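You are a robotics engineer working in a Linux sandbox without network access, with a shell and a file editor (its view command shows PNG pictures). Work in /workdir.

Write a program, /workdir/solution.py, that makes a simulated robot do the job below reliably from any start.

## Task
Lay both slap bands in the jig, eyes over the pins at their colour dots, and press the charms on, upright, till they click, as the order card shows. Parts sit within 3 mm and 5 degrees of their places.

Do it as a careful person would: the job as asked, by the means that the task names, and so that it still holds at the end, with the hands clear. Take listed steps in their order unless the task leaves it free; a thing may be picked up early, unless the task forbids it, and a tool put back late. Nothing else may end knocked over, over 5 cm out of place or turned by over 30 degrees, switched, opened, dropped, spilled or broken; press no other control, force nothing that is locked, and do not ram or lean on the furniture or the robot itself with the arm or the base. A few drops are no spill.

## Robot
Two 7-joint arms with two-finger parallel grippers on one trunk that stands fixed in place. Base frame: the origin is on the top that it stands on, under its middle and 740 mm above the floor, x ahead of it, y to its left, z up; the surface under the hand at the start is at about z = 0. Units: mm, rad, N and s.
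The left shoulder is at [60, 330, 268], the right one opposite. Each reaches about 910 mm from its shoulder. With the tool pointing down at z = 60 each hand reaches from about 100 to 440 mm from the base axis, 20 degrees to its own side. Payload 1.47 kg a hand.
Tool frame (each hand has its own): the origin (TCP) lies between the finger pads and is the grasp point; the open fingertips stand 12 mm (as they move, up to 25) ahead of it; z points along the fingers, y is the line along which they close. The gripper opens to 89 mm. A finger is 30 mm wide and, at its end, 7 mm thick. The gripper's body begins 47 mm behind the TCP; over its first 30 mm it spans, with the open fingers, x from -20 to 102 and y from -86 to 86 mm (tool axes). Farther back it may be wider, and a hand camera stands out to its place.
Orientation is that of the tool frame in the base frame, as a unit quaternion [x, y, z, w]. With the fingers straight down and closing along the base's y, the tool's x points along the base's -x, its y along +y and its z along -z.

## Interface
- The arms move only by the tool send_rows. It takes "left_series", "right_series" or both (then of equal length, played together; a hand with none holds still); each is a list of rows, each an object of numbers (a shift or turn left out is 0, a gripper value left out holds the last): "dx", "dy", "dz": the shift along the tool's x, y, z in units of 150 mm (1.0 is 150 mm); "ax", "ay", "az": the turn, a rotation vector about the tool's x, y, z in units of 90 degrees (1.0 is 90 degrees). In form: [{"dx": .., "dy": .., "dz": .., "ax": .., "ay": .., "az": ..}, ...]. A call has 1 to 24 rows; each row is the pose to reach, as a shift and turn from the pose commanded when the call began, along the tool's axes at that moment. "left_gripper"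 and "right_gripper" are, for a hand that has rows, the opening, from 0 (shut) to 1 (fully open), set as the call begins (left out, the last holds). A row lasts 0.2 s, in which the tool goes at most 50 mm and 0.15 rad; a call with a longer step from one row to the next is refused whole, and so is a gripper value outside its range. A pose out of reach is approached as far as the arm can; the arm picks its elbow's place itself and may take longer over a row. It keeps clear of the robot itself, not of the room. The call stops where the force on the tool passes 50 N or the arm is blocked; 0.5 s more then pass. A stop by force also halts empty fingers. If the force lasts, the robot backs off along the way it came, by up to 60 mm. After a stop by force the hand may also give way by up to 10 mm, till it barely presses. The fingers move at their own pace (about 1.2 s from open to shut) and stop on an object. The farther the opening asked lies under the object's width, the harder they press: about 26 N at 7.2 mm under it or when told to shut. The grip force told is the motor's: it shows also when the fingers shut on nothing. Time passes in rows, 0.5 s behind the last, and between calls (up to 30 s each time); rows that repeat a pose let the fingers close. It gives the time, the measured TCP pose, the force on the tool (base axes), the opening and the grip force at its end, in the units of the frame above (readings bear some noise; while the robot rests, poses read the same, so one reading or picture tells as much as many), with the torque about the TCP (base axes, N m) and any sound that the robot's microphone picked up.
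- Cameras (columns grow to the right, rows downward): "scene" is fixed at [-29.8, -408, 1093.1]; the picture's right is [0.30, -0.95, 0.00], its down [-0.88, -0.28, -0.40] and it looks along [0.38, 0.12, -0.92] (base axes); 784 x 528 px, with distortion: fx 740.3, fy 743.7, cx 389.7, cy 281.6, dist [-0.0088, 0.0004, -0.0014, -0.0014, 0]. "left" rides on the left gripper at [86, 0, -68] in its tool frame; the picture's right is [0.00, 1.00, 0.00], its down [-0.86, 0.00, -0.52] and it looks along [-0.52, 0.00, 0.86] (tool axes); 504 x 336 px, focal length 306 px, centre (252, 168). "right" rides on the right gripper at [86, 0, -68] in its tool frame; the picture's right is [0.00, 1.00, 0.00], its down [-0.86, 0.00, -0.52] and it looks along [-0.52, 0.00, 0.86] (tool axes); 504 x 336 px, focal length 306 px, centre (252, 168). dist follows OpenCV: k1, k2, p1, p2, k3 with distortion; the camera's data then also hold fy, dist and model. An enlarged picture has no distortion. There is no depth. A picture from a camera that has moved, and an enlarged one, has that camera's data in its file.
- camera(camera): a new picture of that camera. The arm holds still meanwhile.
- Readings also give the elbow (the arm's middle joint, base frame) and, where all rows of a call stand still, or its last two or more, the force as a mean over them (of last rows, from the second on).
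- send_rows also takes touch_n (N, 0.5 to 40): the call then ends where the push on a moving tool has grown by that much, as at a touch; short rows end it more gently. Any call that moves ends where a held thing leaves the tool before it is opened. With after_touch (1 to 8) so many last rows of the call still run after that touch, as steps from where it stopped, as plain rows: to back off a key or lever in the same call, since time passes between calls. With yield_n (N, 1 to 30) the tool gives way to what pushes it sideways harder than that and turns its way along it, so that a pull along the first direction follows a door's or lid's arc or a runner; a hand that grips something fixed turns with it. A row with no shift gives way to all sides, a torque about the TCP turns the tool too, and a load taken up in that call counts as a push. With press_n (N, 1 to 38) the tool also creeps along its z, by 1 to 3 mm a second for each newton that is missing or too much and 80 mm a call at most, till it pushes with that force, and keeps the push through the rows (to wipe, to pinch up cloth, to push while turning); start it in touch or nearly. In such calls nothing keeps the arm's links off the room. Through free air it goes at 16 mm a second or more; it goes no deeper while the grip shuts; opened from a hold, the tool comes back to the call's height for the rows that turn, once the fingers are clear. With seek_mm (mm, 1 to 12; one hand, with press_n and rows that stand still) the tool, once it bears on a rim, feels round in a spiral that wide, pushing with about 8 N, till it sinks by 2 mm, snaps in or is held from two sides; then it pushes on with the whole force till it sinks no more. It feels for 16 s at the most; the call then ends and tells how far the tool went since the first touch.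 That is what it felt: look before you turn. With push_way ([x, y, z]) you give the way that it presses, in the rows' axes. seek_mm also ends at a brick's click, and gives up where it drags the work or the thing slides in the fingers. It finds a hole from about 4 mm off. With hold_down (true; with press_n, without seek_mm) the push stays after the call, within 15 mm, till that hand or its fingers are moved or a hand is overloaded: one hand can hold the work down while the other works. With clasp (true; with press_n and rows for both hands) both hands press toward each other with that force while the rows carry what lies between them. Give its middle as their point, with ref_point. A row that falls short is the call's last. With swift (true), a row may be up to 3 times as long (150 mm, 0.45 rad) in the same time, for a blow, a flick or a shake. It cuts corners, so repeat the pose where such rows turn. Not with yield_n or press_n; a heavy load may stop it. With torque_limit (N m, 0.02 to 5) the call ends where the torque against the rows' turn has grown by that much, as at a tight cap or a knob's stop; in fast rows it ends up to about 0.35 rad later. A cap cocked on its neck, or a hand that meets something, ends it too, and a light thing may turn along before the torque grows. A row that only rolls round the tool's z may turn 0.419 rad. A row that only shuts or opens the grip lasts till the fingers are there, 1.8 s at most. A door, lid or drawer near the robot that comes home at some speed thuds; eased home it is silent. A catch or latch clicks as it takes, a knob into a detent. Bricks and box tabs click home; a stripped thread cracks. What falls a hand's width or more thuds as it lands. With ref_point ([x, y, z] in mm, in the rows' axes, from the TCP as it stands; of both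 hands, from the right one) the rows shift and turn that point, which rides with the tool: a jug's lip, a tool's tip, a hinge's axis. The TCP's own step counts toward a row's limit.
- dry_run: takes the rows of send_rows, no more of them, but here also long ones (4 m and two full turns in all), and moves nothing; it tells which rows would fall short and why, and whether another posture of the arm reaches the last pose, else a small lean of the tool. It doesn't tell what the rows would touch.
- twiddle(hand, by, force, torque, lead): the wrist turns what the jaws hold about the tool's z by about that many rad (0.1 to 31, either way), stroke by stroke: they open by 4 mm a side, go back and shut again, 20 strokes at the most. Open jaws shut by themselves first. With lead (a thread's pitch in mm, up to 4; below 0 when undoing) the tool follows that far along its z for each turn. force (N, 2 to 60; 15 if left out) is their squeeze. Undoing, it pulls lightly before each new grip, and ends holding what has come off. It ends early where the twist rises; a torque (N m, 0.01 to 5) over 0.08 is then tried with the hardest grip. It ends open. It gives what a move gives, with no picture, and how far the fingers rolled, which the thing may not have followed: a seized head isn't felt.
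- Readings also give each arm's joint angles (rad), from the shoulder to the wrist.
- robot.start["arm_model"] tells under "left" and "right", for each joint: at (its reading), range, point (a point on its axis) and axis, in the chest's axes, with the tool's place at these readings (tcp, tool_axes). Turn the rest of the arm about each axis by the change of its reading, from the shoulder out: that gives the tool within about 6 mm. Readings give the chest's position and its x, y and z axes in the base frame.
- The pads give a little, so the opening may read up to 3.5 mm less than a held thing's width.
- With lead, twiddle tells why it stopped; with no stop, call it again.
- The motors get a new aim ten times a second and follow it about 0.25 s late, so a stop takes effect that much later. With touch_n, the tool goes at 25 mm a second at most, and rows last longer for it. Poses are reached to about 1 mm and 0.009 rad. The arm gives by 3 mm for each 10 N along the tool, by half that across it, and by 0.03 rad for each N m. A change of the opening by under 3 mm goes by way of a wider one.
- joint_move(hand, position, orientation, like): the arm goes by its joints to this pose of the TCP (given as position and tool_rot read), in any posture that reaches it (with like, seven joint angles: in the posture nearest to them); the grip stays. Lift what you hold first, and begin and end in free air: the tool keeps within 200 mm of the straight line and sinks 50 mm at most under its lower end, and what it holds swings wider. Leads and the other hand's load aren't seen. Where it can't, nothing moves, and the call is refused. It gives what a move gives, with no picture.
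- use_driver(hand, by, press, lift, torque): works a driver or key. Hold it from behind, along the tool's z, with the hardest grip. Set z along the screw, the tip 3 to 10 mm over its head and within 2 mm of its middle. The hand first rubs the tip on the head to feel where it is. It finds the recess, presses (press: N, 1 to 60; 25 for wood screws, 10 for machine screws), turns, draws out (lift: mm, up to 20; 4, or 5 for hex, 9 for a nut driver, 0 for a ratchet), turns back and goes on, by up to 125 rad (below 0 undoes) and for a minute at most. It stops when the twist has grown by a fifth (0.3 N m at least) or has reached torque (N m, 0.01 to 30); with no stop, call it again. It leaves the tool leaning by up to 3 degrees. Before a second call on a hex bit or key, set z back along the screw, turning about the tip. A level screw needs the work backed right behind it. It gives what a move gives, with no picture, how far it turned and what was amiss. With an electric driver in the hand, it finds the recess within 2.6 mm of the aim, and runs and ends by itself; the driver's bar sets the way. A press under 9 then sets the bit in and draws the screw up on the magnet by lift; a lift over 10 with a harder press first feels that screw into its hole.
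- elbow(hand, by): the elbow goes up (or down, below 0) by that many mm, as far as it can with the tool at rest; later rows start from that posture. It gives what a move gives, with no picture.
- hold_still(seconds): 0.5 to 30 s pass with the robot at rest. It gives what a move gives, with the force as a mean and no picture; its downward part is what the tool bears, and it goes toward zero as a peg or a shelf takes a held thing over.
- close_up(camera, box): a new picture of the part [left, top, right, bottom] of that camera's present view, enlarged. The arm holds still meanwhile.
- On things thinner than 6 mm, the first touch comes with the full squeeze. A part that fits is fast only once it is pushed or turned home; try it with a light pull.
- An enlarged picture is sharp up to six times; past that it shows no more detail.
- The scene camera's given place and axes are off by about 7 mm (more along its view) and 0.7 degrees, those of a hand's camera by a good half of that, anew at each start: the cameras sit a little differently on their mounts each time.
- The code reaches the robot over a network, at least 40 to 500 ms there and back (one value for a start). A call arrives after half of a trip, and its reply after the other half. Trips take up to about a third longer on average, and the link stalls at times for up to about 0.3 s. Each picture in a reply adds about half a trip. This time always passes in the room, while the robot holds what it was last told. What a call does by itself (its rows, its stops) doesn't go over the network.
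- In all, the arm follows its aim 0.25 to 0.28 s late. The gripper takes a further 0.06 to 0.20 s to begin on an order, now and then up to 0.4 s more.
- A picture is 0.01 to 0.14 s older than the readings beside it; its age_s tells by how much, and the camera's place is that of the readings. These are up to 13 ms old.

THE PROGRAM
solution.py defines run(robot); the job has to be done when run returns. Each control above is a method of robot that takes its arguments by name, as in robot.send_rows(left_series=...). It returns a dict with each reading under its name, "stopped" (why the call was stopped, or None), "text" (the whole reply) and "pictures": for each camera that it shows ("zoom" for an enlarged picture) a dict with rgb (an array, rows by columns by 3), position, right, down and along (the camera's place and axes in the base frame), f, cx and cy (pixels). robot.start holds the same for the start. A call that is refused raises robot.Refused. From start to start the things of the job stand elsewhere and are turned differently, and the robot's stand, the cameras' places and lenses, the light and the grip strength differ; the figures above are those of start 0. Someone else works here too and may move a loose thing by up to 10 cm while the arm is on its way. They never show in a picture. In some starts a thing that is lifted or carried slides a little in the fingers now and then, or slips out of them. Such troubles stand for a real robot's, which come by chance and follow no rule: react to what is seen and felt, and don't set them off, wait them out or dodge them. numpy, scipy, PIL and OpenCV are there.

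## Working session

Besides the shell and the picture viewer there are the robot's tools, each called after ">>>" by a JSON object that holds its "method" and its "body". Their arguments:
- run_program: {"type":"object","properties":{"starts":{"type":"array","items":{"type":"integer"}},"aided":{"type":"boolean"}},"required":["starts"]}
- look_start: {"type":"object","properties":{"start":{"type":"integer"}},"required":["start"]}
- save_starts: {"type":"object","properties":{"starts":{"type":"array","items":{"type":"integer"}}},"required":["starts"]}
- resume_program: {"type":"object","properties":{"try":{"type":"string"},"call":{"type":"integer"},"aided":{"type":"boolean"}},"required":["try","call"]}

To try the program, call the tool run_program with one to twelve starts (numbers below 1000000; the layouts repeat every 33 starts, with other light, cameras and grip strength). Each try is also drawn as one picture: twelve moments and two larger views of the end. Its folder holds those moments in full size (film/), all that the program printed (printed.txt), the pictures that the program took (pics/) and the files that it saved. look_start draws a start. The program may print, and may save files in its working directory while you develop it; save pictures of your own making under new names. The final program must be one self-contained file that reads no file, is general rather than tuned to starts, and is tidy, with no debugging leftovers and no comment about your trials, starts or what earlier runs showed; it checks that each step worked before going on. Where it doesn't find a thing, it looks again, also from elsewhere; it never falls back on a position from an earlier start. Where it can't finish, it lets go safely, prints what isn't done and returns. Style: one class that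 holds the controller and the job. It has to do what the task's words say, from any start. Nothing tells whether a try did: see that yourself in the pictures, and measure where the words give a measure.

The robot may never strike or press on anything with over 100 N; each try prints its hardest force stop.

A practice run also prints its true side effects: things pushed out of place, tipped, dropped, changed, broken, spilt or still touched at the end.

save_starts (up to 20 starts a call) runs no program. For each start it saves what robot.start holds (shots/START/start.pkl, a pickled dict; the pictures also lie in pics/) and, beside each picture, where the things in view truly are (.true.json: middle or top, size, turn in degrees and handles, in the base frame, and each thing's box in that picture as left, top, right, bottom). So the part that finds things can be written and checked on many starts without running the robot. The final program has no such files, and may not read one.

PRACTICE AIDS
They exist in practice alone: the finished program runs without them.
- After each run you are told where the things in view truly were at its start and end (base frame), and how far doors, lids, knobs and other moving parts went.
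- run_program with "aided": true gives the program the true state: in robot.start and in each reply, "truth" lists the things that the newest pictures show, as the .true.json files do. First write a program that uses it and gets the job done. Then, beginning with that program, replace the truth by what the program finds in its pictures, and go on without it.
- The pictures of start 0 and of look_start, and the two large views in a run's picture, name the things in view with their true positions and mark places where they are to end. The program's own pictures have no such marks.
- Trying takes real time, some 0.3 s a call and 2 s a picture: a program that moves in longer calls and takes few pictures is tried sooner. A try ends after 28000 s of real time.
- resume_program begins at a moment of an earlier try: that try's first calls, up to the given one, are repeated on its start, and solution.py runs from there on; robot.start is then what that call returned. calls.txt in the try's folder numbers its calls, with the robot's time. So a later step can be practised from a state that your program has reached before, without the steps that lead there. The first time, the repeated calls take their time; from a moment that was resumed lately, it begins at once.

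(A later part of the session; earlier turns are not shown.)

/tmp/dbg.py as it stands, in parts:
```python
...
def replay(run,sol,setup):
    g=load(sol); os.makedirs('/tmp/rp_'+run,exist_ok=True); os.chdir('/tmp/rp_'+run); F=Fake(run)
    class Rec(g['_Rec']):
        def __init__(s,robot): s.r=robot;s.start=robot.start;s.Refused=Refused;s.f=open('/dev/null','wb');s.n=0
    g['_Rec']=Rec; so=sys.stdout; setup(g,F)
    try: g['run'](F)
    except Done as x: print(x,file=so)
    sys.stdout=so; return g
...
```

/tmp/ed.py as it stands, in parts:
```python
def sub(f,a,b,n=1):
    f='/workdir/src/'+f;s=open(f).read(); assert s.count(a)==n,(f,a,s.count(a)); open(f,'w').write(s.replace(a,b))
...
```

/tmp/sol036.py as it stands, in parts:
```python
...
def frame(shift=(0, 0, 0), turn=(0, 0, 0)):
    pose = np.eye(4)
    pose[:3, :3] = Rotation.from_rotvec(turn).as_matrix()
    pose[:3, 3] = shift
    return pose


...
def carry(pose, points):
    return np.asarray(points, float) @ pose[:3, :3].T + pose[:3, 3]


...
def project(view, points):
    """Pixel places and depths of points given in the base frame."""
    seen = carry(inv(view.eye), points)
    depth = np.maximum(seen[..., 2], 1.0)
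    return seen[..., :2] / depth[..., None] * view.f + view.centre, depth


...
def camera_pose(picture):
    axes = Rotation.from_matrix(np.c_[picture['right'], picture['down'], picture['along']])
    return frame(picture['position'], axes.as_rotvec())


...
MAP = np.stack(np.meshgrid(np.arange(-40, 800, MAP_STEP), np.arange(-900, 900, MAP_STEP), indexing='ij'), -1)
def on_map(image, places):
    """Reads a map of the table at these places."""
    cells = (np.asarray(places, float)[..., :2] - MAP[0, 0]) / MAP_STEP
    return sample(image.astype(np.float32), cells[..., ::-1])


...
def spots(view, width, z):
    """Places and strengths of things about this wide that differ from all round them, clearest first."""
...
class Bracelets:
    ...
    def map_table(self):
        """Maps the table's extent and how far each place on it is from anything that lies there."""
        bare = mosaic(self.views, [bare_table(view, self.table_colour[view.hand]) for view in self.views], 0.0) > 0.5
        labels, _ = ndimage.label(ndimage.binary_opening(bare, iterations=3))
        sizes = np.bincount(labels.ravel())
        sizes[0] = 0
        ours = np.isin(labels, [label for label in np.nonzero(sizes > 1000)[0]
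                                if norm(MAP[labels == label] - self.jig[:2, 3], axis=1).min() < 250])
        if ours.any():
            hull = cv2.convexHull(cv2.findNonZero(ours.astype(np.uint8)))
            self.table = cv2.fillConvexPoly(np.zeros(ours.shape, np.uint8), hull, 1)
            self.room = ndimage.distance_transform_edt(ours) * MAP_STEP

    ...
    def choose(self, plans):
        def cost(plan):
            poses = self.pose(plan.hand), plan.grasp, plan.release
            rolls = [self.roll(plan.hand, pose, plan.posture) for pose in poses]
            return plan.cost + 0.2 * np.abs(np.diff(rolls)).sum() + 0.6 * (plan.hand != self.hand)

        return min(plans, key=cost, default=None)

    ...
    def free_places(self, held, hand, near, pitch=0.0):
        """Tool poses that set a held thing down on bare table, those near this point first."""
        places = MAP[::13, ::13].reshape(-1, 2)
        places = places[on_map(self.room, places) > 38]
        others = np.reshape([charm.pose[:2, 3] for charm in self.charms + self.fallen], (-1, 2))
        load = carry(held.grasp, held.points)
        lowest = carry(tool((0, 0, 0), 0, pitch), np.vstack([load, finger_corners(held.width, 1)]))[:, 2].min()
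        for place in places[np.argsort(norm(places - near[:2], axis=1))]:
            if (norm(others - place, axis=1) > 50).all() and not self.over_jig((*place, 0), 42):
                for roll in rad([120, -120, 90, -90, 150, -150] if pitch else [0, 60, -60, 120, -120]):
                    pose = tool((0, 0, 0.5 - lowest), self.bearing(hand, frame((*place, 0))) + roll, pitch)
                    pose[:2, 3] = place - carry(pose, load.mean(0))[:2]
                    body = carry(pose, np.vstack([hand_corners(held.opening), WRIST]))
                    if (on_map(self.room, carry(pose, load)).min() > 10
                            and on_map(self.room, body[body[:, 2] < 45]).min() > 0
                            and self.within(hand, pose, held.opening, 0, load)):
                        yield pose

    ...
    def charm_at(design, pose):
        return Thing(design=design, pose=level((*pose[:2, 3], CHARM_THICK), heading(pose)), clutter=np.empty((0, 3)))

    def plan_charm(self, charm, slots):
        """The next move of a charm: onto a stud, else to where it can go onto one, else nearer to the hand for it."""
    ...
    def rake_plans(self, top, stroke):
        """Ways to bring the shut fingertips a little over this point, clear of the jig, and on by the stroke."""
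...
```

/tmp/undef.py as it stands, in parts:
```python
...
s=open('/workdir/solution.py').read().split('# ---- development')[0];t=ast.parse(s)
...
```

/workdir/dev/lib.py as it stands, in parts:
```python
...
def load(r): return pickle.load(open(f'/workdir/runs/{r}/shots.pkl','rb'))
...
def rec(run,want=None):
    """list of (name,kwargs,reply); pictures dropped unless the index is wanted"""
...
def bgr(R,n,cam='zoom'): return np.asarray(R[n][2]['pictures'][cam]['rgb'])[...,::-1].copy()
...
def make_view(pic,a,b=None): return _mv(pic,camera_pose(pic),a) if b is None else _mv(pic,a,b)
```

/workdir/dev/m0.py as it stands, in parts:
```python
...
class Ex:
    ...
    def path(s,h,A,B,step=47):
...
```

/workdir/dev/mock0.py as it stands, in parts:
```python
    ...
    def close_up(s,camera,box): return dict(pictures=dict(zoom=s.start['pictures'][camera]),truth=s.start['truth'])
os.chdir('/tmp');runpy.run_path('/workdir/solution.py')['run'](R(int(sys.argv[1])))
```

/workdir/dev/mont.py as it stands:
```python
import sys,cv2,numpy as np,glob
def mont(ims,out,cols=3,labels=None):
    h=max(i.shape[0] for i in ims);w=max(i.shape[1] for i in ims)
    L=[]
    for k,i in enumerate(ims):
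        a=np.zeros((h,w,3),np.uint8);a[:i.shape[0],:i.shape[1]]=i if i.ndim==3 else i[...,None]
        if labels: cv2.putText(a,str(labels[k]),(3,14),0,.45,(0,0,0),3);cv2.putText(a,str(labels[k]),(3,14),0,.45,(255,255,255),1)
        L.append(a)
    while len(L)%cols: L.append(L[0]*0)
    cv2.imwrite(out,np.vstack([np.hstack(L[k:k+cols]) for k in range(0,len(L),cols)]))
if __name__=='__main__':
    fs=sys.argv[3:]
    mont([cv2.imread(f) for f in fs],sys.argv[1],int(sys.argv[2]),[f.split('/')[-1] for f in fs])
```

View /workdir/runs/036_start265/film.png

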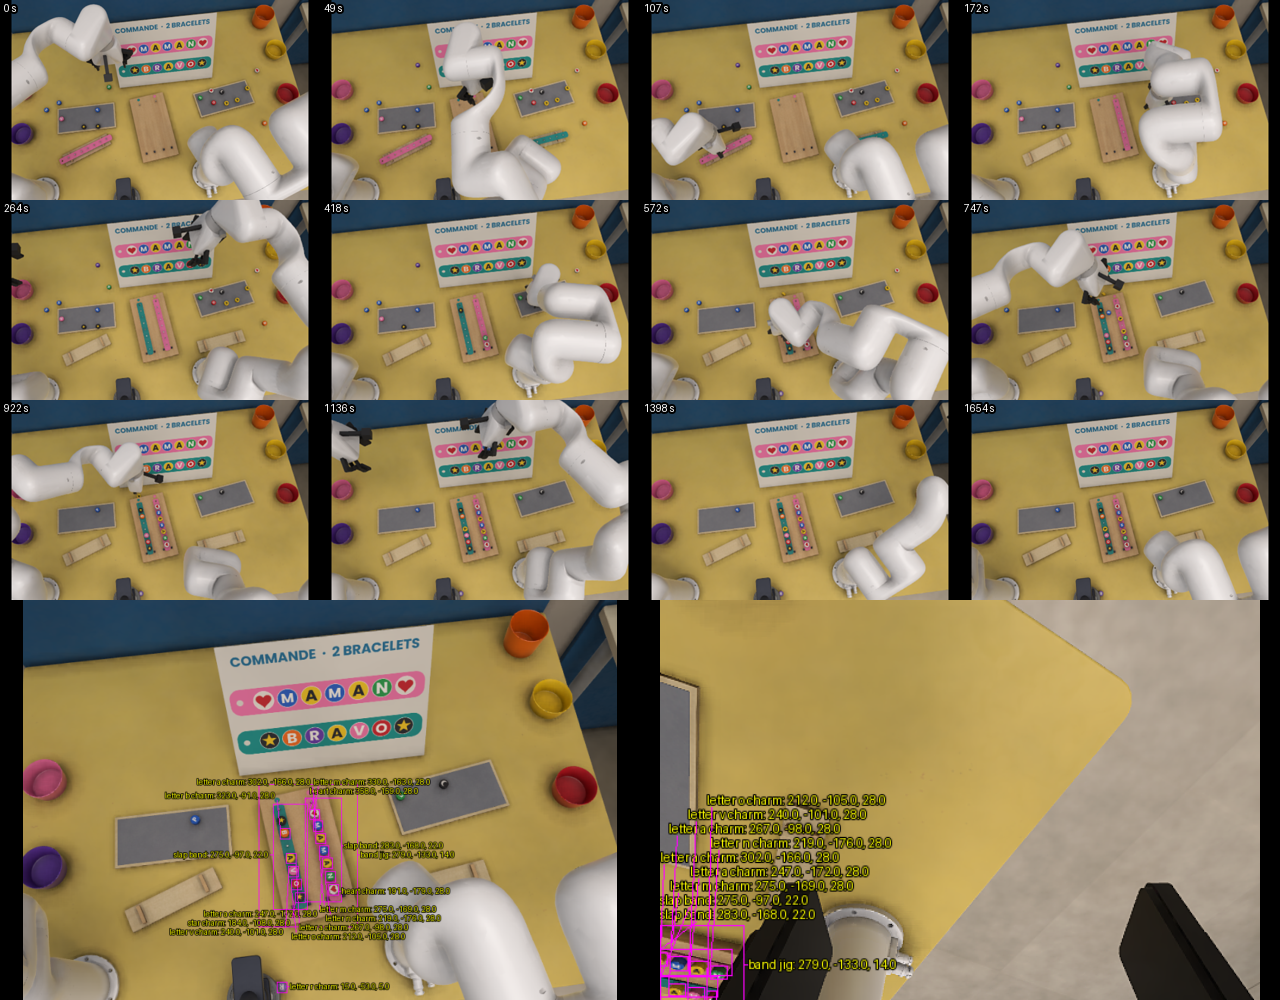

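```bash
cd /workdir; sed -n '304,416p' runs/036_start261/log.txt | grep -v "pic s\|refit\|settle" | cut -c1-175; echo; sed -n '675,950p' runs/036_start261/log.txt | grep  "Setback\|FALLEN\|plan_charm\|rake\|take L\|take R" | cut -c1-175 | head -60
```

```text
#285 t313.5 bring_charm/take R6 [454.5, -76.3, 28.1] F[0.5, -0.4, 0.3] w31.5 {'touch_n': 5.0} 
#286 t314.7 take/grip R1 [454.5, -76.3, 28.2] F[-0.8, 0.1, 1.0] w19.4 {'gripper': 0.13} 
#288 t317.5 bring_charm/_seat R10 [407.8, -189.3, 100.4] F[-0.2, -0.2, -0.3] w19.4  
#289 t318.8 _seat/grip R1 [408.0, -188.9, 100.5] F[1.1, 0.7, -0.3] w31.9 {'gripper': 0.36} 
Setback: HOOK drop
#291 t320.9 search/look_down_on R7 [407.7, -202.0, 256.2] F[-0.2, -0.6, 1.0] w88.6 {'gripper': 1.0} 
   charm 3 516.7 -164.8 29.0 y149.17 t26.7 s0.975 k0.937 [-0.21  0.81]
   plan_charm d4 right p0 cost0.0 slot7 301.4 76.4 33.9 y-168.60 t0.0 > 342.8 -156.6 51.4 y145.19 t0.0 cpu0.2
#298 t327.2 hover/travel R15 [303.0, 78.0, 101.8] F[-0.2, 0.9, 0.6] w31.7 {'gripper': 0.36} 
#299 pic bring_charm/measure_charm right [162, 93, 330, 205]
   charm 4 302.4 77.5 16.6 y-24.35 t0.0 s0.976 k1.050 [ 0.01 -0.01]
   plan_charm d4 right p0 cost0.0 slot7 302.2 77.4 35.4 y-168.35 t0.0 > 342.8 -156.6 51.4 y145.19 t0.0 cpu0.2
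#300 t328.9 bring_charm/take R3 [300.9, 76.3, 48.7] F[0.4, -0.4, 0.0] w31.7 {'gripper': 0.36} 
#301 t330.7 bring_charm/take R6 [300.9, 77.7, 35.1] F[0.0, 0.0, 0.8] w31.7 {'touch_n': 5.0} 
#302 t332.4 take/grip R1 [301.0, 77.7, 35.0] F[0.5, -0.1, 0.3] w19.8 {'gripper': 0.13} 
#304 t335.1 seat_charm/travel R10 [341.3, -157.9, 97.6] F[0.0, 0.3, -0.5] w19.8  
   fit find_stud BAND 279.9 -114.6 23.0 y145.60 t0.0 d[-0.4  1.4 -0. ] s0.97 [1.0, 0.0, 1.0, 1.0, 0.9, 0.0, 0.0, 0.0, 0.0]
#307 t336.9 _seat/seat_charm R4 [343.1, -155.7, 61.0] F[0.3, 0.5, 0.1] w19.8  
#309 t340.4 _seat/seat_charm R9 [341.3, -156.4, 51.2] F[-0.5, -0.5, -0.1] w19.8 {'touch_n': 4.0} ['heard: snap']
#310 t341.6 let_go/grip R1 [341.4, -156.2, 51.2] F[0.0, -1.2, 0.0] w31.9 {'gripper': 0.36} 
#311 t342.9 seat_charm/let_go R4 [341.5, -156.3, 71.3] F[-0.9, 0.0, -0.3] w31.9  
#313 t344.1 hover/travel R2 [342.1, -156.1, 98.8] F[0.6, -1.3, -1.1] w31.9 {'gripper': 0.36} 
#314 pic fasten/find_stud right [0, 0, 504, 336]
   fit find_stud BAND 279.0 -114.0 23.0 y145.52 t0.0 d[0.8 1.  0. ] s0.92 [1.0, 0.7, 0.0, 1.0, 1.0, 0.0, 0.0, 0.0, 0.0]
#315 pic fasten/measure_on_stud right [183, 130, 309, 214]
   measure_on_stud slot7 d4 askew0.19 off[0.2 0.2] clickedTrue cpu0.2
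   plan_charm NONE cpu0.1
#317 t347.4 hover/travel R5 [515.3, -169.2, 100.1] F[0.0, -0.3, -0.5] w0.0 {'gripper': 0.01} 
#318 t348.4 bring_charm/rake R2 [516.2, -166.7, 71.5] F[0.1, 0.2, -0.7] w0.0  
#319 t352.6 bring_charm/rake R20 [517.7, -167.3, 41.1] F[0.9, 0.2, -0.1] w0.0 {'touch_n': 3.0} ["stopped in row 18 (right hand): the force on the tool changed by as much as wa
#320 t356.8 bring_charm/rake R18 [479.8, -173.2, 24.3] F[1.9, 0.9, 3.4] w0.0 {'press_n': 3.0, 'push_way': [-0.0, -0.0, 1.0]} 
#321 t358.0 rake/rise R3 [478.2, -172.9, 98.0] F[-0.8, -0.1, 0.2] w0.0  
   rake 516.5 -165.5 29.0 y149.17 t26.7 cpu1.1
Setback: a charm had to be drawn into the open first
#323 t359.9 search/look_down_on R6 [484.3, -187.0, 257.8] F[-0.6, 0.2, -0.6] w88.9 {'gripper': 1.0} 
   charm 4 341.5 -157.4 32.1 y-70.31 t0.0 s0.974 k1.020 [ 0.03 -0.05]
   charm 4 341.3 -157.3 31.7 y-70.33 t0.0 s0.974 k1.027 [ 0.02 -0.04]
   charm 3 522.0 -165.6 12.5 y154.33 t17.8 s0.975 k0.979 [0.17 0.49]
   plan_charm NONE cpu0.1
#332 t366.1 hover/travel R6 [521.5, -167.3, 100.3] F[0.0, -1.1, -0.2] w0.0 {'gripper': 0.01} 
#333 t367.3 bring_charm/rake R3 [520.2, -168.9, 55.0] F[0.9, -0.1, 0.6] w0.0  
#334 t370.4 bring_charm/rake R17 [519.5, -168.0, 34.5] F[-0.6, 0.4, -0.5] w0.0 {'touch_n': 3.0} ["stopped in row 13 (right hand): the force on the tool changed by as much as w
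#335 t374.6 bring_charm/rake R18 [480.8, -175.1, 33.3] F[0.2, 0.7, -0.1] w0.0 {'press_n': 3.0, 'push_way': [-0.0, -0.0, 1.0]} 
#336 t375.8 rake/rise R3 [480.4, -173.6, 99.5] F[-0.1, -0.4, 0.0] w0.0  
   rake 521.6 -166.0 12.5 y151.71 t24.6 cpu1.0
Setback: a charm had to be drawn into the open first
#338 t377.5 search/look_down_on R5 [482.1, -187.8, 258.2] F[-0.6, 0.9, 0.2] w88.4 {'gripper': 1.0} 
   charm 3 502.9 -167.4 2.8 y149.97 t0.0 s0.975 k1.007 [ 0.16 -0.  ]
   charm 4 341.0 -157.5 31.3 y145.67 t0.0 s0.975 k1.028 [0.07 0.01]
   plan_charm d3 right p0 cost0.7 RELAY 495.4 -164.9 28.4 y166.57 t0.0 > 249.2 42.3 28.7 y63.06 t0.0 cpu0.1
#344 t382.6 hover/travel R13 [496.4, -166.3, 100.3] F[-0.3, 0.4, 0.3] w31.7 {'gripper': 0.36} 
#345 pic bring_charm/measure_charm right [167, 102, 335, 214]
   charm 3 502.7 -166.9 9.4 y-30.04 t0.0 s0.974 k0.995 [ 0.14 -0.17]
   plan_charm d3 left p0 cost0.7 RELAY 495.6 -168.7 28.4 y-165.00 t0.0 > 249.7 30.1 28.3 y-57.68 t0.0 cpu0.1
#347 t387.7 use/park R20 [235.2, -572.8, 240.0] F[0.3, 0.0, 0.5] w31.7  
#348 t390.1 use/park R9 [109.8, -719.1, 299.1] F[0.5, -0.8, 0.6] w31.7  
#350 t395.5 hover/travel L20 [378.6, 100.3, 158.3] F[0.7, 0.2, 0.2] w32.2 {'gripper': 0.36} 
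#351 t397.9 hover/travel L9 [493.7, -168.5, 96.8] F[-0.6, -0.3, -0.3] w32.2 {'gripper': 0.36} 
#352 pic bring_charm/measure_charm left [171, 104, 339, 216]
   charm 3 503.4 -166.5 8.8 y-30.15 t0.0 s0.988 k1.002 [ 0.16 -0.09]
   plan_charm d3 left p0 cost0.7 RELAY 495.9 -168.5 28.4 y-165.00 t0.0 > 249.7 30.1 28.3 y-57.68 t0.0 cpu0.1
#353 t400.3 bring_charm/take L3 [495.3, -170.6, 42.8] F[-0.2, 1.1, 0.1] w32.2 {'gripper': 0.36} 
#355 t403.1 bring_charm/take L6 [496.0, -168.8, 29.6] F[0.7, -0.3, 0.3] w32.2 {'touch_n': 5.0} 
#356 t404.1 bring_charm/take L2 [496.1, -169.0, 28.7] F[-0.2, 1.0, 0.3] w32.2 {'touch_n': 5.0} 
#357 t406.1 take/grip L1 [496.1, -169.0, 28.7] F[-0.2, 0.1, 0.3] w20.2 {'gripper': 0.13} 
#359 t410.6 set_down/travel L19 [249.1, 32.7, 52.4] F[0.7, 0.3, -0.1] w20.2  
#360 t413.4 bring_charm/set_down L10 [250.9, 28.7, 28.7] F[-0.5, -0.7, 0.2] w20.2 {'touch_n': 3.0} ["stopped in row 10 (left hand): the force on the tool changed by as much as
#361 t414.6 let_go/grip L1 [250.9, 28.7, 28.6] F[-0.6, -1.1, 0.3] w32.1 {'gripper': 0.36} 
#362 t416.0 set_down/let_go L4 [250.3, 28.6, 49.2] F[0.2, -0.5, -0.7] w32.1  
   plan_charm d3 left p0 cost0.0 slot5 247.1 34.6 28.4 y-102.45 t0.0 > 186.1 -136.3 51.4 y-34.81 t0.0 cpu0.1
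#364 t418.5 hover/travel L9 [247.6, 34.7, 99.1] F[0.4, -0.8, 0.6] w32.1 {'gripper': 0.36} 
#365 pic bring_charm/measure_charm left [173, 89, 341, 201]
   charm 3 247.6 35.3 9.6 y77.45 t0.0 s0.988 k0.996 [ 0.21 -0.08]
   plan_charm d3 left p0 cost0.0 slot5 247.6 35.1 28.4 y-102.55 t0.0 > 186.1 -136.3 51.4 y-34.81 t0.0 cpu0.1
#366 t420.1 bring_charm/take L3 [245.7, 35.8, 42.5] F[-0.6, -0.2, 0.6] w32.1 {'gripper': 0.36} 
#368 t422.9 bring_charm/take L6 [248.3, 34.5, 28.8] F[0.1, 1.0, -0.3] w32.1 {'touch_n': 5.0} 
#369 t424.9 take/grip L1 [248.2, 34.6, 28.7] F[0.4, -1.2, 0.7] w19.7 {'gripper': 0.13} 
#371 t428.2 bring_charm/_seat L13 [221.3, -88.8, 103.8] F[-0.2, 0.4, 0.5] w19.7  
#372 t429.4 _seat/grip L1 [221.8, -88.7, 103.7] F[-0.7, 0.6, 0.1] w32.2 {'gripper': 0.36} 
Setback: HOOK drop
#374 t431.5 search/look_down_on L6 [221.1, -76.7, 257.6] F[-0.2, -0.2, -0.1] w88.9 {'gripper': 1.0} 
   charm 4 343.8 -156.6 31.3 y-70.54 t0.0 s0.989 k1.051 [ 0.06 -0.  ]

Setback: HOOK drop
   plan_charm d0 right p0 cost0.0 slot0 467.5 -346.0 29.2 y22.71 t0.0 > 301.5 -215.7 51.4 y145.19 t0.0 cpu0.0
   plan_charm d0 right p0 cost0.0 slot0 467.4 -346.3 28.4 y22.89 t0.0 > 301.5 -215.7 51.4 y145.19 t0.0 cpu0.0
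#575 t655.2 bring_charm/take R3 [467.8, -346.0, 43.0] F[1.1, -0.2, 0.2] w31.7 {'gripper': 0.36} 
#576 t657.7 bring_charm/take R6 [467.9, -346.0, 29.4] F[0.0, -0.1, 0.3] w31.7 {'touch_n': 5.0} 
#577 t658.7 bring_charm/take R2 [467.8, -346.0, 29.3] F[0.4, -0.4, 0.8] w31.7 {'touch_n': 5.0} 
   plan_charm d2 right p0 cost12.7 RELAY 274.8 -494.7 28.4 y36.25 t0.0 > 242.8 29.8 28.3 y63.06 t0.0 cpu0.1
   plan_charm d2 right p0 cost15.7 RELAY 273.7 -492.9 28.4 y30.00 t0.0 > 242.8 29.8 28.3 y63.06 t0.0 cpu0.1
#594 t678.8 bring_charm/take R3 [273.9, -491.1, 42.1] F[-0.2, -1.4, 0.1] w31.9 {'gripper': 0.36} 
#596 t681.7 bring_charm/take R6 [273.1, -493.9, 31.4] F[-0.5, 0.3, 0.2] w31.9 {'touch_n': 5.0} ["stopped in row 6 (right hand): the force on the tool changed by as much as was
Setback: the fingers came down on something
   plan_charm d2 right p0 cost0.0 slot4 328.0 -507.3 34.0 y-70.77 t0.0 > 209.4 -152.2 51.4 y145.19 t0.0 cpu0.1
   plan_charm d2 right p0 cost0.0 slot4 327.7 -507.0 35.4 y-70.37 t0.0 > 209.4 -152.2 51.4 y145.19 t0.0 cpu0.1
#611 t693.3 bring_charm/take R3 [326.9, -506.6, 48.3] F[1.2, -0.2, -0.4] w31.6 {'gripper': 0.36} 
#612 t695.1 bring_charm/take R6 [327.6, -508.1, 36.0] F[0.4, -0.5, -0.4] w31.6 {'touch_n': 5.0} 
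   plan_charm d2 right p0 cost0.0 slot2 572.4 -515.5 28.4 y96.20 t0.0 > 255.1 -184.0 51.4 y-34.81 t0.0 cpu0.0
   plan_charm d2 right p0 cost0.0 slot2 570.5 -516.6 28.4 y96.10 t0.0 > 255.1 -184.0 51.4 y-34.81 t0.0 cpu0.0
#631 t719.1 bring_charm/take R3 [570.4, -516.6, 41.9] F[-0.3, -1.0, -0.5] w32.1 {'gripper': 0.36} 
#632 t720.9 bring_charm/take R6 [570.1, -516.3, 29.0] F[0.5, 0.4, -0.3] w32.1 {'touch_n': 5.0} 
   plan_charm d0 right p0 cost0.8 slot6 497.3 -577.4 29.7 y-54.18 t0.0 > 167.9 -123.1 51.4 y145.19 t0.0 cpu0.0
   plan_charm d0 right p0 cost0.8 slot6 497.8 -577.5 28.4 y-54.07 t0.0 > 167.9 -123.1 51.4 y145.19 t0.0 cpu0.0
#651 t742.9 bring_charm/take R3 [499.3, -577.5, 41.5] F[0.2, 0.6, 0.5] w32.0 {'gripper': 0.36} 
#652 t744.7 bring_charm/take R6 [499.5, -578.0, 29.4] F[0.4, -0.6, 0.1] w32.0 {'touch_n': 5.0} 
#653 t745.8 bring_charm/take R2 [498.3, -576.8, 29.3] F[-0.1, -0.1, -0.3] w32.0 {'touch_n': 5.0} 
   plan_charm d5 right p0 cost0.0 slot8 422.9 -635.3 28.4 y-37.35 t0.0 > 319.7 -141.0 51.4 y-34.81 t0.0 cpu0.0
   plan_charm d5 right p0 cost0.0 slot8 423.1 -635.4 28.4 y-37.26 t0.0 > 319.7 -141.0 51.4 y-34.81 t0.0 cpu0.0
#673 t771.6 bring_charm/take R3 [422.5, -635.1, 43.9] F[0.7, 0.7, -0.5] w32.1 {'gripper': 0.36} 
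#674 t773.6 bring_charm/take R7 [424.1, -635.9, 28.3] F[1.8, -0.9, -0.2] w32.1 {'touch_n': 5.0} 
   FALLEN 2 [ 286.9 -470.6    9.8] tilt91 facing177 marks 3.28 0.638
#700 t801.8 right_charm/take R3 [283.0, -468.8, 46.0] F[0.3, 0.5, 0.2] w31.7 {'gripper': 0.36} 
#702 t804.6 right_charm/take R6 [281.5, -471.3, 34.9] F[-0.4, 1.2, 1.9] w31.7 {'touch_n': 5.0} ["stopped in row 6 (right hand): the force on the tool changed by as much as was
Setback: the fingers came down on something
   FALLEN 1 [ 288.4 -470.3    2.7] tilt90 facing175 marks 0.00 0.000
   plan_charm d2 right p0 cost22.7 RELAY 276.3 -495.3 29.4 y-121.59 t0.0 > 328.7 -36.9 28.6 y47.49 t0.0 cpu0.1
   plan_charm d2 right p0 cost18.7 RELAY 273.3 -489.4 28.4 y0.00 t0.0 > 319.3 -47.2 28.3 y47.49 t0.0 cpu0.1
   plan_charm d2 right p0 cost23.7 RELAY 276.6 -495.5 28.4 y60.00 t0.0 > 319.3 -47.2 28.3 y47.49 t0.0 cpu0.1
   plan_charm d2 right p0 cost23.7 RELAY 276.6 -495.5 28.4 y60.00 t0.0 > 319.3 -47.2 28.3 y47.49 t0.0 cpu0.1
#720 t821.3 bring_charm/take R3 [276.8, -495.3, 42.1] F[0.0, -0.5, 0.4] w31.8 {'gripper': 0.36} 
#721 t823.3 bring_charm/take R6 [277.6, -495.4, 31.6] F[1.0, -0.3, 0.7] w32.6 {'touch_n': 5.0} ["stopped in row 6 (right hand): the force on the tool changed by as much as was
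Setback: the fingers came down on something
   FALLEN 2 [ 287.1 -470.4    9.5] tilt91 facing177 marks 3.04 0.728
#742 t846.3 right_charm/take R3 [292.7, -469.5, 44.6] F[-0.1, 0.6, -0.4] w31.7 {'gripper': 0.36} 
#743 t848.1 right_charm/take R6 [291.6, -471.2, 34.9] F[0.6, 0.2, 0.8] w31.7 {'touch_n': 5.0} ["stopped in row 6 (right hand): the force on the tool changed by as much as was 
Setback: the fingers came down on something
   FALLEN 1 [ 286.5 -470.6    7.9] tilt86 facing176 marks 0.00 0.000
#757 t859.5 bring_charm/rake R3 [279.2, -489.6, 47.8] F[0.0, 0.6, -0.9] w0.0  
#758 t861.1 bring_charm/rake R13 [279.9, -490.7, 41.9] F[-1.6, 0.0, 1.0] w0.0 {'touch_n': 3.0} ["stopped in row 5 (right hand): the force on the tool changed by as much as was
#759 t865.3 bring_charm/rake R18 [260.2, -525.0, 34.0] F[0.0, 0.9, 3.4] w0.0 {'press_n': 3.0, 'push_way': [-0.0, -0.0, 1.0]} 
#760 t866.6 rake/rise R3 [260.5, -525.0, 98.7] F[0.2, -0.7, 0.1] w0.0  
   rake 280.3 -490.0 10.3 y-101.06 t0.9 cpu1.0
Setback: a charm had to be drawn into the open first
```

```bash
cd /workdir; cat > /tmp/q.py <<'EOF'
import sys; sys.path.insert(0,'/workdir/dev')
from lib import *
R=rec('036_start262',set())
for n in (825,826,827):
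    r=R[n][2]
    print(n,r['left_position'],r['left_elbow'],r['left_joint angles'],r['right_position'],r['right_elbow'])
    T=frame(r['left_position'],Rotation.from_quat(r['left_tool_rot']).as_rotvec()); print(carry(T,(0,0,-247)))
EOF
python3 /tmp/q.py 2>&1 | tail; grep -m3 -n "card\|read_discs" runs/036_start262/log.txt | cut -c1-200; sed -n 1013,1024p runs/036_start262/log.txt | cut -c1-160
```

```text
825 [338.9, 156.3, 80.0] [76.5, 400.4, 557.4] [1.26, -0.347, -0.747, 2.834, -0.801, 0.51, 1.281] [110.2, -717.7, 300.9] [38.8, -298.6, 564.5]
[284.01 152.13 320.79]
826 [338.5, -103.1, 81.0] [327.5, 453.9, 308.2] [-0.602, 1.388, 1.281, 2.26, -0.759, 0.449, -1.049] [110.3, -717.7, 300.8] [38.8, -298.6, 564.5]
[431.48  77.37 221.69]
827 [471.1, -158.4, 57.9] [348.6, 280.8, 232.9] [-0.007, 1.672, 1.438, 1.011, -0.456, 1.407, -1.676] [110.2, -717.8, 300.9] [38.8, -298.6, 564.5]
[645.89 -22.08 166.86]
21:#23 t52.8 _run_code/read_card L20 [324.3, 472.3, 339.0] F[-0.2, -0.5, 0.1] w88.8 {'gripper': 1.0} 
22:#24 t56.6 _run_code/read_card L14 [363.0, 264.2, 364.0] F[-0.4, 0.0, -0.2] w88.8 {'gripper': 1.0} 
23:#25 pic read_card/read_discs left [0, 0, 504, 336]
Setback: what seemed a fallen charm is none
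#808 t1301.4 right_charm/look_down_on L16 [487.4, 304.1, 116.5] F[-0.3, -0.5, 0.2] w88.9 {'gripper': 1.0} 
#809 pic right_charm/look_down_on left [0, 0, 504, 336]
#810 pic next_charm/right_charm left [170, 71, 338, 183]
#812 t1308.3 right_charm/look_down_on L20 [442.7, 310.4, 115.9] F[0.4, -0.9, -0.6] w88.9 {'gripper': 1.0} 
#813 t1310.3 right_charm/look_down_on L5 [469.8, 311.1, 114.8] F[-0.1, -0.1, 0.0] w88.9 {'gripper': 1.0} 
#814 pic right_charm/look_down_on left [0, 0, 504, 336]
#815 pic next_charm/right_charm left [171, 72, 339, 184]
   FALLEN 2 [477.5 304.9   5.6] tilt179 facing-74 marks 0.00 -1.383
#817 t1317.0 hover/travel L10 [479.1, 314.3, 100.4] F[0.1, 0.4, -0.4] w32.2 {'gripper': 0.36} 
#818 t1318.5 right_charm/take L3 [477.4, 312.4, 42.0] F[-0.5, 0.3, 0.4] w32.2 {'gripper': 0.36} 
#819 t1320.0 take/settle L2 [480.1, 313.8, 43.3] F[0.0, 0.1, -0.1] w32.1  
```

View /workdir/runs/036_start262/film.png

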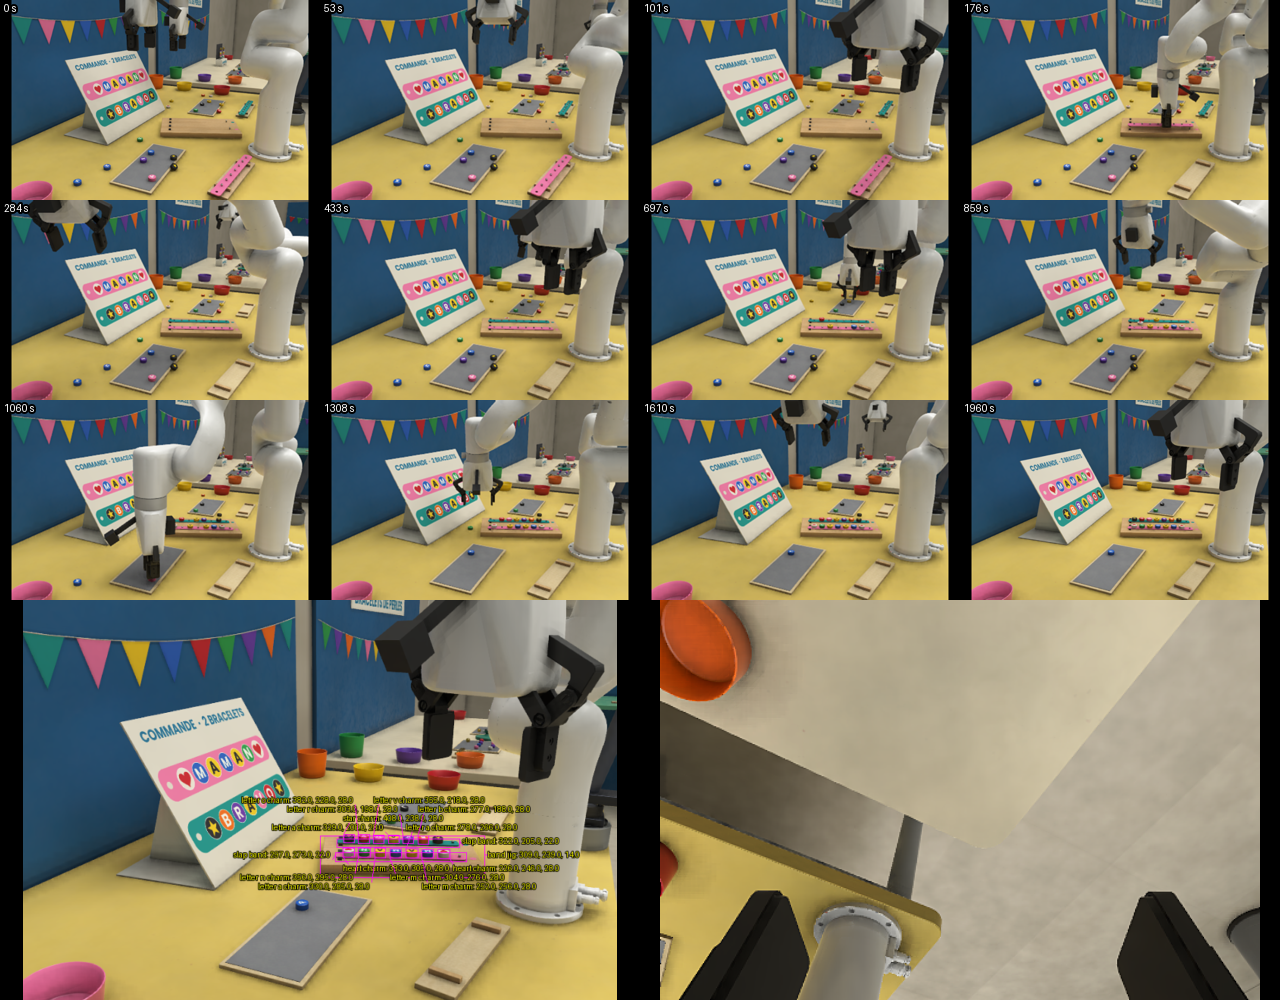

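```bash
cd /workdir; cat src/c_survey.py | sed -n 1,75p; cat /tmp/dbg.py; cat /tmp/d34.py | head -30
```

```text
# ---------------------------------------------------------------- finding things on the table

MAP_STEP = 2.0
MAP = np.stack(np.meshgrid(np.arange(-40, 800, MAP_STEP), np.arange(-900, 900, MAP_STEP), indexing='ij'), -1)


def on_map(image, places):
    """Reads a map of the table at these places."""
    cells = (np.asarray(places, float)[..., :2] - MAP[0, 0]) / MAP_STEP
    return sample(image.astype(np.float32), cells[..., ::-1])


def mosaic(views, images, z):
    """Lays one-channel images of the views onto the level z; each spot comes from its most central view."""
    points = np.dstack([MAP, np.full(MAP.shape[:2], z)])
    result, best = np.zeros((2,) + MAP.shape[:2], np.float32)
    for view, image in zip(views, images):
        pixels, _ = project(view, points)
        inside = sample(ndimage.distance_transform_edt(np.pad(view.clear, 1))[1:-1, 1:-1].astype(np.float32), pixels)
        better = inside > np.maximum(best, 1)
        result[better], best[better] = sample(image.astype(np.float32), pixels)[better], inside[better]
    return result


def has_hue(view, colour):
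    way, chroma = colour[:3] - 1 / 3, view.tint[..., :3] - 1 / 3
    along = chroma @ way / (way @ way)
    across = norm(chroma - along[..., None] * way, axis=2)
    return (along > 0.55) & (across < 0.4 * along * norm(way)) & (view.clear > 0.5)


def bare_table(view, colour):
    """Where the view shows the table, whose colour is about this one."""
    chroma = cv2.GaussianBlur(view.tint, (0, 0), 1.0)[..., :3]
    alike = (norm(chroma - colour[:3], axis=2) < 0.05) & (view.clear > 0.5)
    return norm(chroma - np.median(chroma[alike], 0), axis=2) < 0.04 if alike.mean() > 0.02 else alike


def colour_at(views, points):
    looks = [(view, project(view, points)[0]) for view in views]
    colours = np.vstack([sample(view.tint, pixels)[visible(view, pixels)] for view, pixels in looks])
    return np.median(colours, 0) if len(colours) else None


def spots(view, width, z):
    """Places and strengths of things about this wide that differ from all round them, clearest first."""
    size = width * view.f / (view.eye[2, 3] - z)
    colours = np.dstack([view.tint[..., 1:] * SHADED[1:], view.tint[..., 0], view.clear])
    weakest, ways = np.ones_like(view.clear), np.zeros_like(view.clear)
    for way in ring(0, 0, 0, size * 1.1, np.arange(0, 360, 15))[:, :2]:
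        beside = cv2.warpAffine(colours, np.c_[np.eye(2), way], tuple(PICTURE))
        known = (beside[..., 4] * view.clear > 0.99).astype(np.float32)
        differs = np.minimum(norm((beside - colours)[..., :4], axis=2), 0.2) * known
        share, total = (cv2.GaussianBlur(image, (0, 0), size / 4) for image in (known, differs))
        weakest = np.where(share > 0.8, np.minimum(weakest, total / (share + 1e-6)), weakest)
        ways += share > 0.8
    strength = weakest * (ways > 13)
    rows, columns = np.nonzero((strength > 0.03) & (strength == ndimage.maximum_filter(strength, int(size * 1.3) | 1)))
    order = np.argsort(-strength[rows, columns])
    return ground(view, np.c_[columns, rows][order], z), strength[rows, columns][order]


def locate_jig(views):
    """The jig's rough pose, from the pattern of its two dots and four guides."""
    found = np.vstack([spots(view, 11.0, JIG_TOP)[0] for view in views])[:, :2]
    marks = np.vstack([DOTS, GUIDES])[:, :2]
    gaps = norm(found[:, None] - found, axis=2)
    guesses = []
    for a, b in product(marks[:2], marks[2:]):
        for i, j in zip(*np.nonzero(np.abs(gaps - norm(b - a)) < 9)):
            yaw = np.arctan2(*(found[j] - found[i])[::-1]) - np.arctan2(*(b - a)[::-1])
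            turn = np.array([[np.cos(yaw), np.sin(yaw)], [-np.sin(yaw), np.cos(yaw)]])
            centre = (found[i] + found[j] - (a + b) @ turn) / 2
import sys; sys.path.insert(0,'/workdir/dev')
from replay import *
def replay(run,sol,setup):
    g=load(sol); os.makedirs('/tmp/rp_'+run,exist_ok=True); os.chdir('/tmp/rp_'+run); F=Fake(run)
    class Rec(g['_Rec']):
        def __init__(s,robot): s.r=robot;s.start=robot.start;s.Refused=Refused;s.f=open('/dev/null','wb');s.n=0
    g['_Rec']=Rec; so=sys.stdout; setup(g,F)
    try: g['run'](F)
    except Done as x: print(x,file=so)
    sys.stdout=so; return g
def pack(v): return dict(rgb=v.rgb.astype(np.uint8),eye=v.eye,f=v.f,centre=v.centre,clear=v.clear.astype(np.uint8))
from dbg import *
import sys,pickle
so=sys.stdout
def setup(g,F):
    B=g['Bracelets'];old=B.travel;np=g['np'];carry=g['carry'];norm=g['norm']
    def travel(self,goal,*a,**k):
        if self.held and len(self.held.points)==len(g['BAND_BODY']) and not list(self.routes(goal,25)):
            load=carry(self.held.grasp,self.held.points)
            print('goal',self.hand,g['_six'](goal),'slack',self.slack(self.hand,goal,0),'from',g['_six'](self.pose()),'jig',g['_six'](self.jig),file=so)
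            for nm,pts in (('hand',g['hand_corners'](25)),('load',load)):
                p=carry(goal,pts)
                print(nm,'shoulder',norm(p-(*self.base[g['OTHER'][self.hand]],268),axis=1).min(),'stands',[norm(p[:,:2]-b,axis=1).min() for b in list(self.base.values())+[(0,0)]],file=so)
            import os;so.flush();os._exit(0)
        return old(self,goal,*a,**k)
    B.travel=travel
replay(sys.argv[1],'/tmp/sol034.py',setup)
```

```bash
cd /workdir; cat > /tmp/q.py <<'EOF'
import sys,re; sys.path.insert(0,'/workdir/dev')
from lib import *
run='036_start265'
ns=[int(m.group(1)) for l in open(f'/workdir/runs/{run}/log.txt') for m in [re.match(r'#(\d+) pic next_charm/survey',l)] if m]
ns=[n for n in ns if n>760][:60]
R=rec(run,set(ns)); ims=[]
for n in ns:
    p=R[n][2]['pictures']['zoom']; v=make_view(p,camera_pose(p),np.eye(4))
    px,d=project(v,np.array([15,-53,5.]))
    if 0<px[0]<504 and 0<px[1]<336:
        pl,st=spots(v,20,10); k=norm(pl[:,:2]-(15,-53),axis=1).argmin()
        print(n,R[n][1]['camera'],px.round(),round(float(d)),pl[k].round(),st[k].round(3))
        im=bgr(R,n).copy(); cv2.circle(im,tuple(int(a) for a in px),16,(0,0,255),1); ims.append(im)
ims=ims[:6]
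while len(ims)%3: ims.append(ims[0]*0)
cv2.imwrite('/workdir/v/a.png',np.vstack([np.hstack(ims[i:i+3]) for i in range(0,len(ims),3)]))
EOF
python3 /tmp/q.py 2>&1 | tail -20
```

```text
778 right [22. 33.] 419 [ 25. -55.  10.] 0.153
804 right [22. 65.] 420 [ 24. -56.  10.] 0.15
1201 right [17. 32.] 414 [ 24. -56.  10.] 0.148
1229 right [25. 67.] 424 [ 25. -56.  10.] 0.153
```

View /workdir/v/a.png

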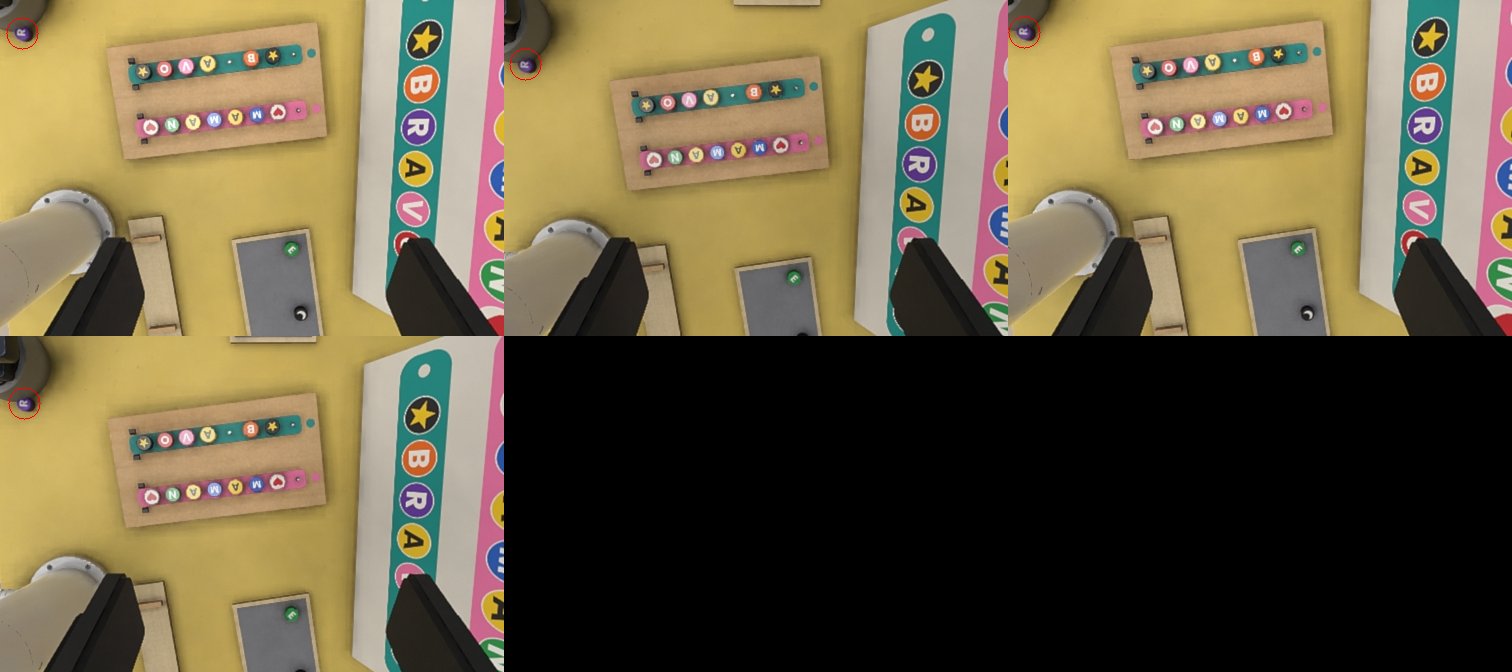

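```bash
cd /workdir; grep -n -A22 "^#778 " runs/036_start265/log.txt | cut -c1-140;  grep -n -A12 "^#804 " runs/036_start265/log.txt | cut -c1-140; grep -n "survey \[" runs/036_start265/log.txt
```

```text
998:#778 pic next_charm/survey right [0, 0, 504, 336]
999-#779 pic survey/scan right [246, 27, 330, 83]
1000-   charm 5 322.4 -91.2 35.1 y-172.66 t0.0 s0.992 k1.042 [0.04 0.04]
1001-   charm 4 350.4 -87.1 31.8 y42.66 t0.0 s0.989 k1.044 [0.04 0.08]
1002-#780 pic survey/scan right [248, 217, 332, 273]
1003-#781 pic survey/scan right [188, 34, 272, 90]
1004-   charm 5 322.4 -91.2 35.3 y-172.70 t0.0 s0.992 k1.041 [-0.01  0.08]
1005-   charm 2 266.6 -97.6 34.5 y-173.23 t0.0 s0.987 k1.001 [ 0.25 -0.29]
1006-#782 pic survey/scan right [258, 280, 342, 336]
1007-#783 pic survey/scan right [253, 82, 337, 138]
1008-   charm 0 357.4 -159.2 35.2 y-173.61 t0.0 s0.992 k1.026 [0.06 0.01]
1009-   charm 1 329.9 -162.1 28.3 y-173.32 t0.0 s0.983 k0.994 [0.14 0.04]
1010-#784 pic survey/scan right [139, 280, 223, 336]
1011-#785 pic survey/scan right [123, 280, 207, 336]
1012-#786 pic survey/scan right [119, 192, 203, 248]
1013-#787 pic survey/scan right [194, 216, 278, 272]
1014-#788 pic survey/scan right [86, 195, 170, 251]
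1015-#789 pic survey/scan right [121, 209, 205, 265]
1016-#790 pic survey/scan right [127, 230, 211, 286]
1017-#791 t1042.9 next_charm/survey L2 [330.5, 191.5, 341.8] F[-0.1, 0.1, -0.7] w88.7 R2 [329.3, -191.7, 343.0] F[0.4, -0.5, -0.2] w88.7 {'g
1018-#792 pic next_charm/survey left [0, 0, 504, 336]
1019-#793 pic survey/scan left [176, 64, 260, 120]
1020-#794 pic survey/scan left [253, 277, 337, 333]
1030:#804 pic next_charm/survey right [0, 0, 504, 336]
1031-#805 pic survey/scan right [245, 60, 329, 116]
1032-   charm 5 322.0 -91.2 34.6 y-172.70 t0.0 s0.991 k1.040 [0.06 0.03]
1033-   charm 4 350.0 -87.6 32.0 y114.68 t0.0 s0.989 k1.051 [0.14 0.  ]
1034-#806 pic survey/scan right [247, 246, 331, 302]
1035-#807 pic survey/scan right [186, 67, 270, 123]
1036-   charm 5 322.0 -91.4 37.2 y-172.73 t0.0 s0.991 k1.033 [0.01 0.08]
1037-   charm 2 266.3 -97.8 34.6 y-173.26 t0.0 s0.987 k1.000 [ 0.23 -0.28]
1038-#808 pic survey/scan right [251, 114, 335, 170]
1039-   charm 0 357.1 -159.3 34.8 y-173.54 t0.0 s0.991 k1.025 [ 0.08 -0.06]
1040-   charm 1 329.5 -162.8 30.6 y-173.39 t0.0 s0.983 k0.988 [ 0.14 -0.05]
1041-#809 pic survey/scan right [111, 219, 195, 275]
1042-#810 pic survey/scan right [109, 237, 193, 293]
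13:   survey [] cpu0.1
266:   survey [0, 0, 1, 1, 2, 2, 2, 3, 4, 4, 5, 6, 7, 8] cpu23.3
1050:   survey [] cpu18.5
1169:   survey [] cpu20.5
1254:   survey [] cpu13.9
1375:   survey [] cpu23.1
1623:   survey [] cpu21.0
1743:   survey [] cpu20.3
1831:   survey [] cpu12.8
1972:   survey [] cpu21.5
```

```bash
cd /tmp; cat > /tmp/e37.py <<'EOF'
from ed import *
sub('g_find.py',"""            hull = cv2.convexHull(cv2.findNonZero(ours.astype(np.uint8)))
""","""            stands = np.any([norm(MAP - base, axis=2) < 90 for base in self.base.values()], 0)
            hull = cv2.convexHull(cv2.findNonZero((ours | stands).astype(np.uint8)))
""")
sub('h_job.py',"""                            and on_map(self.room, body[body[:, 2] < 45]).min() > 0
""","""                            and on_map(self.room, body[body[:, 2] < 45]).min() > 0
                            and carry(inv(self.card), body)[:, 2].min() > 30
""")
EOF
python3 /tmp/e37.py; cd /workdir; dev/build.sh; python3 /tmp/undef.py; cat > /tmp/q.py <<'EOF'
from dbg import *
import sys,os
so=sys.stdout
def setup(g,F):
    B=g['Bracelets'];np=g['np'];old=B.next_charm
    def nc(self,slots):
        if not self.charms: return old(self,slots)
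        new=load('/workdir/solution.py'); self.__class__=new['Bracelets']
        self.map_table()
        print('table',new['on_map'](self.table,[(25,-56),(0,150),(-10,-200),(10,600)]),file=so)
        for p in ((15,-53),(40,45),(60,-10),(20,-120),(10,200),(60,-235),(150,-300)):
            c=self.charm_at(self.charms[0].design,new['level']((*p,0),1.5))
            sl=[s for s in self.slots if s.design is c.design]
            try: plan=self.plan_charm(c,sl)
            except Exception as x: plan=None; print(x,file=so)
            if not plan:
                top=np.r_[p,10.]; stroke=max(new['ring'](0,0,0,40),key=lambda way:new['on_map'](self.room,[top+way/2,top+way]).sum())
                plan=self.choose(self.rake_plans(top,stroke)); print('rake',stroke.round(),end=' ',file=so)
            print(p,plan and (plan.hand,plan.posture,g['_six'](plan.grasp),round(plan.cost,1)),file=so)
        so.flush();os._exit(0)
    B.next_charm=nc
replay('036_start265','/tmp/sol036.py',setup)
EOF
cd /tmp; timeout 550 python3 /tmp/q.py 2>&1 | tail -12
```

```text
2089 solution.py
undefined set()
unused {'__init__', None, '_'}
self? set()
long []
table [1. 1. 1. 0.]
rake [40.  0.  0.] (15, -53) None
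rake [40.  0.  0.] (40, 45) ('right', 0, '49.7 55.5 48.9 y140.00 t30.0', np.float64(3.6))
rake [40.  0.  0.] (60, -10) ('left', 0, '74.2 -11.1 48.9 y-100.00 t30.0', np.float64(3.1))
name '_job' is not defined
rake [40.  0.  0.] (20, -120) ('left', 0, '20.0 -120.0 48.7 y180.00 t0.0', np.float64(0.0))
name '_job' is not defined
rake [40.  0.  0.] (10, 200) ('left', -1, '10.0 200.4 49.6 y180.00 t15.0', np.float64(1.8))
name '_job' is not defined
rake [40.  0.  0.] (60, -235) ('left', 0, '60.0 -228.7 48.9 y180.00 t30.0', np.float64(2.1))
name '_job' is not defined
rake [20. 35.  0.] (150, -300) ('left', 0, '156.2 -298.9 48.9 y-80.00 t30.0', np.float64(2.1))
```

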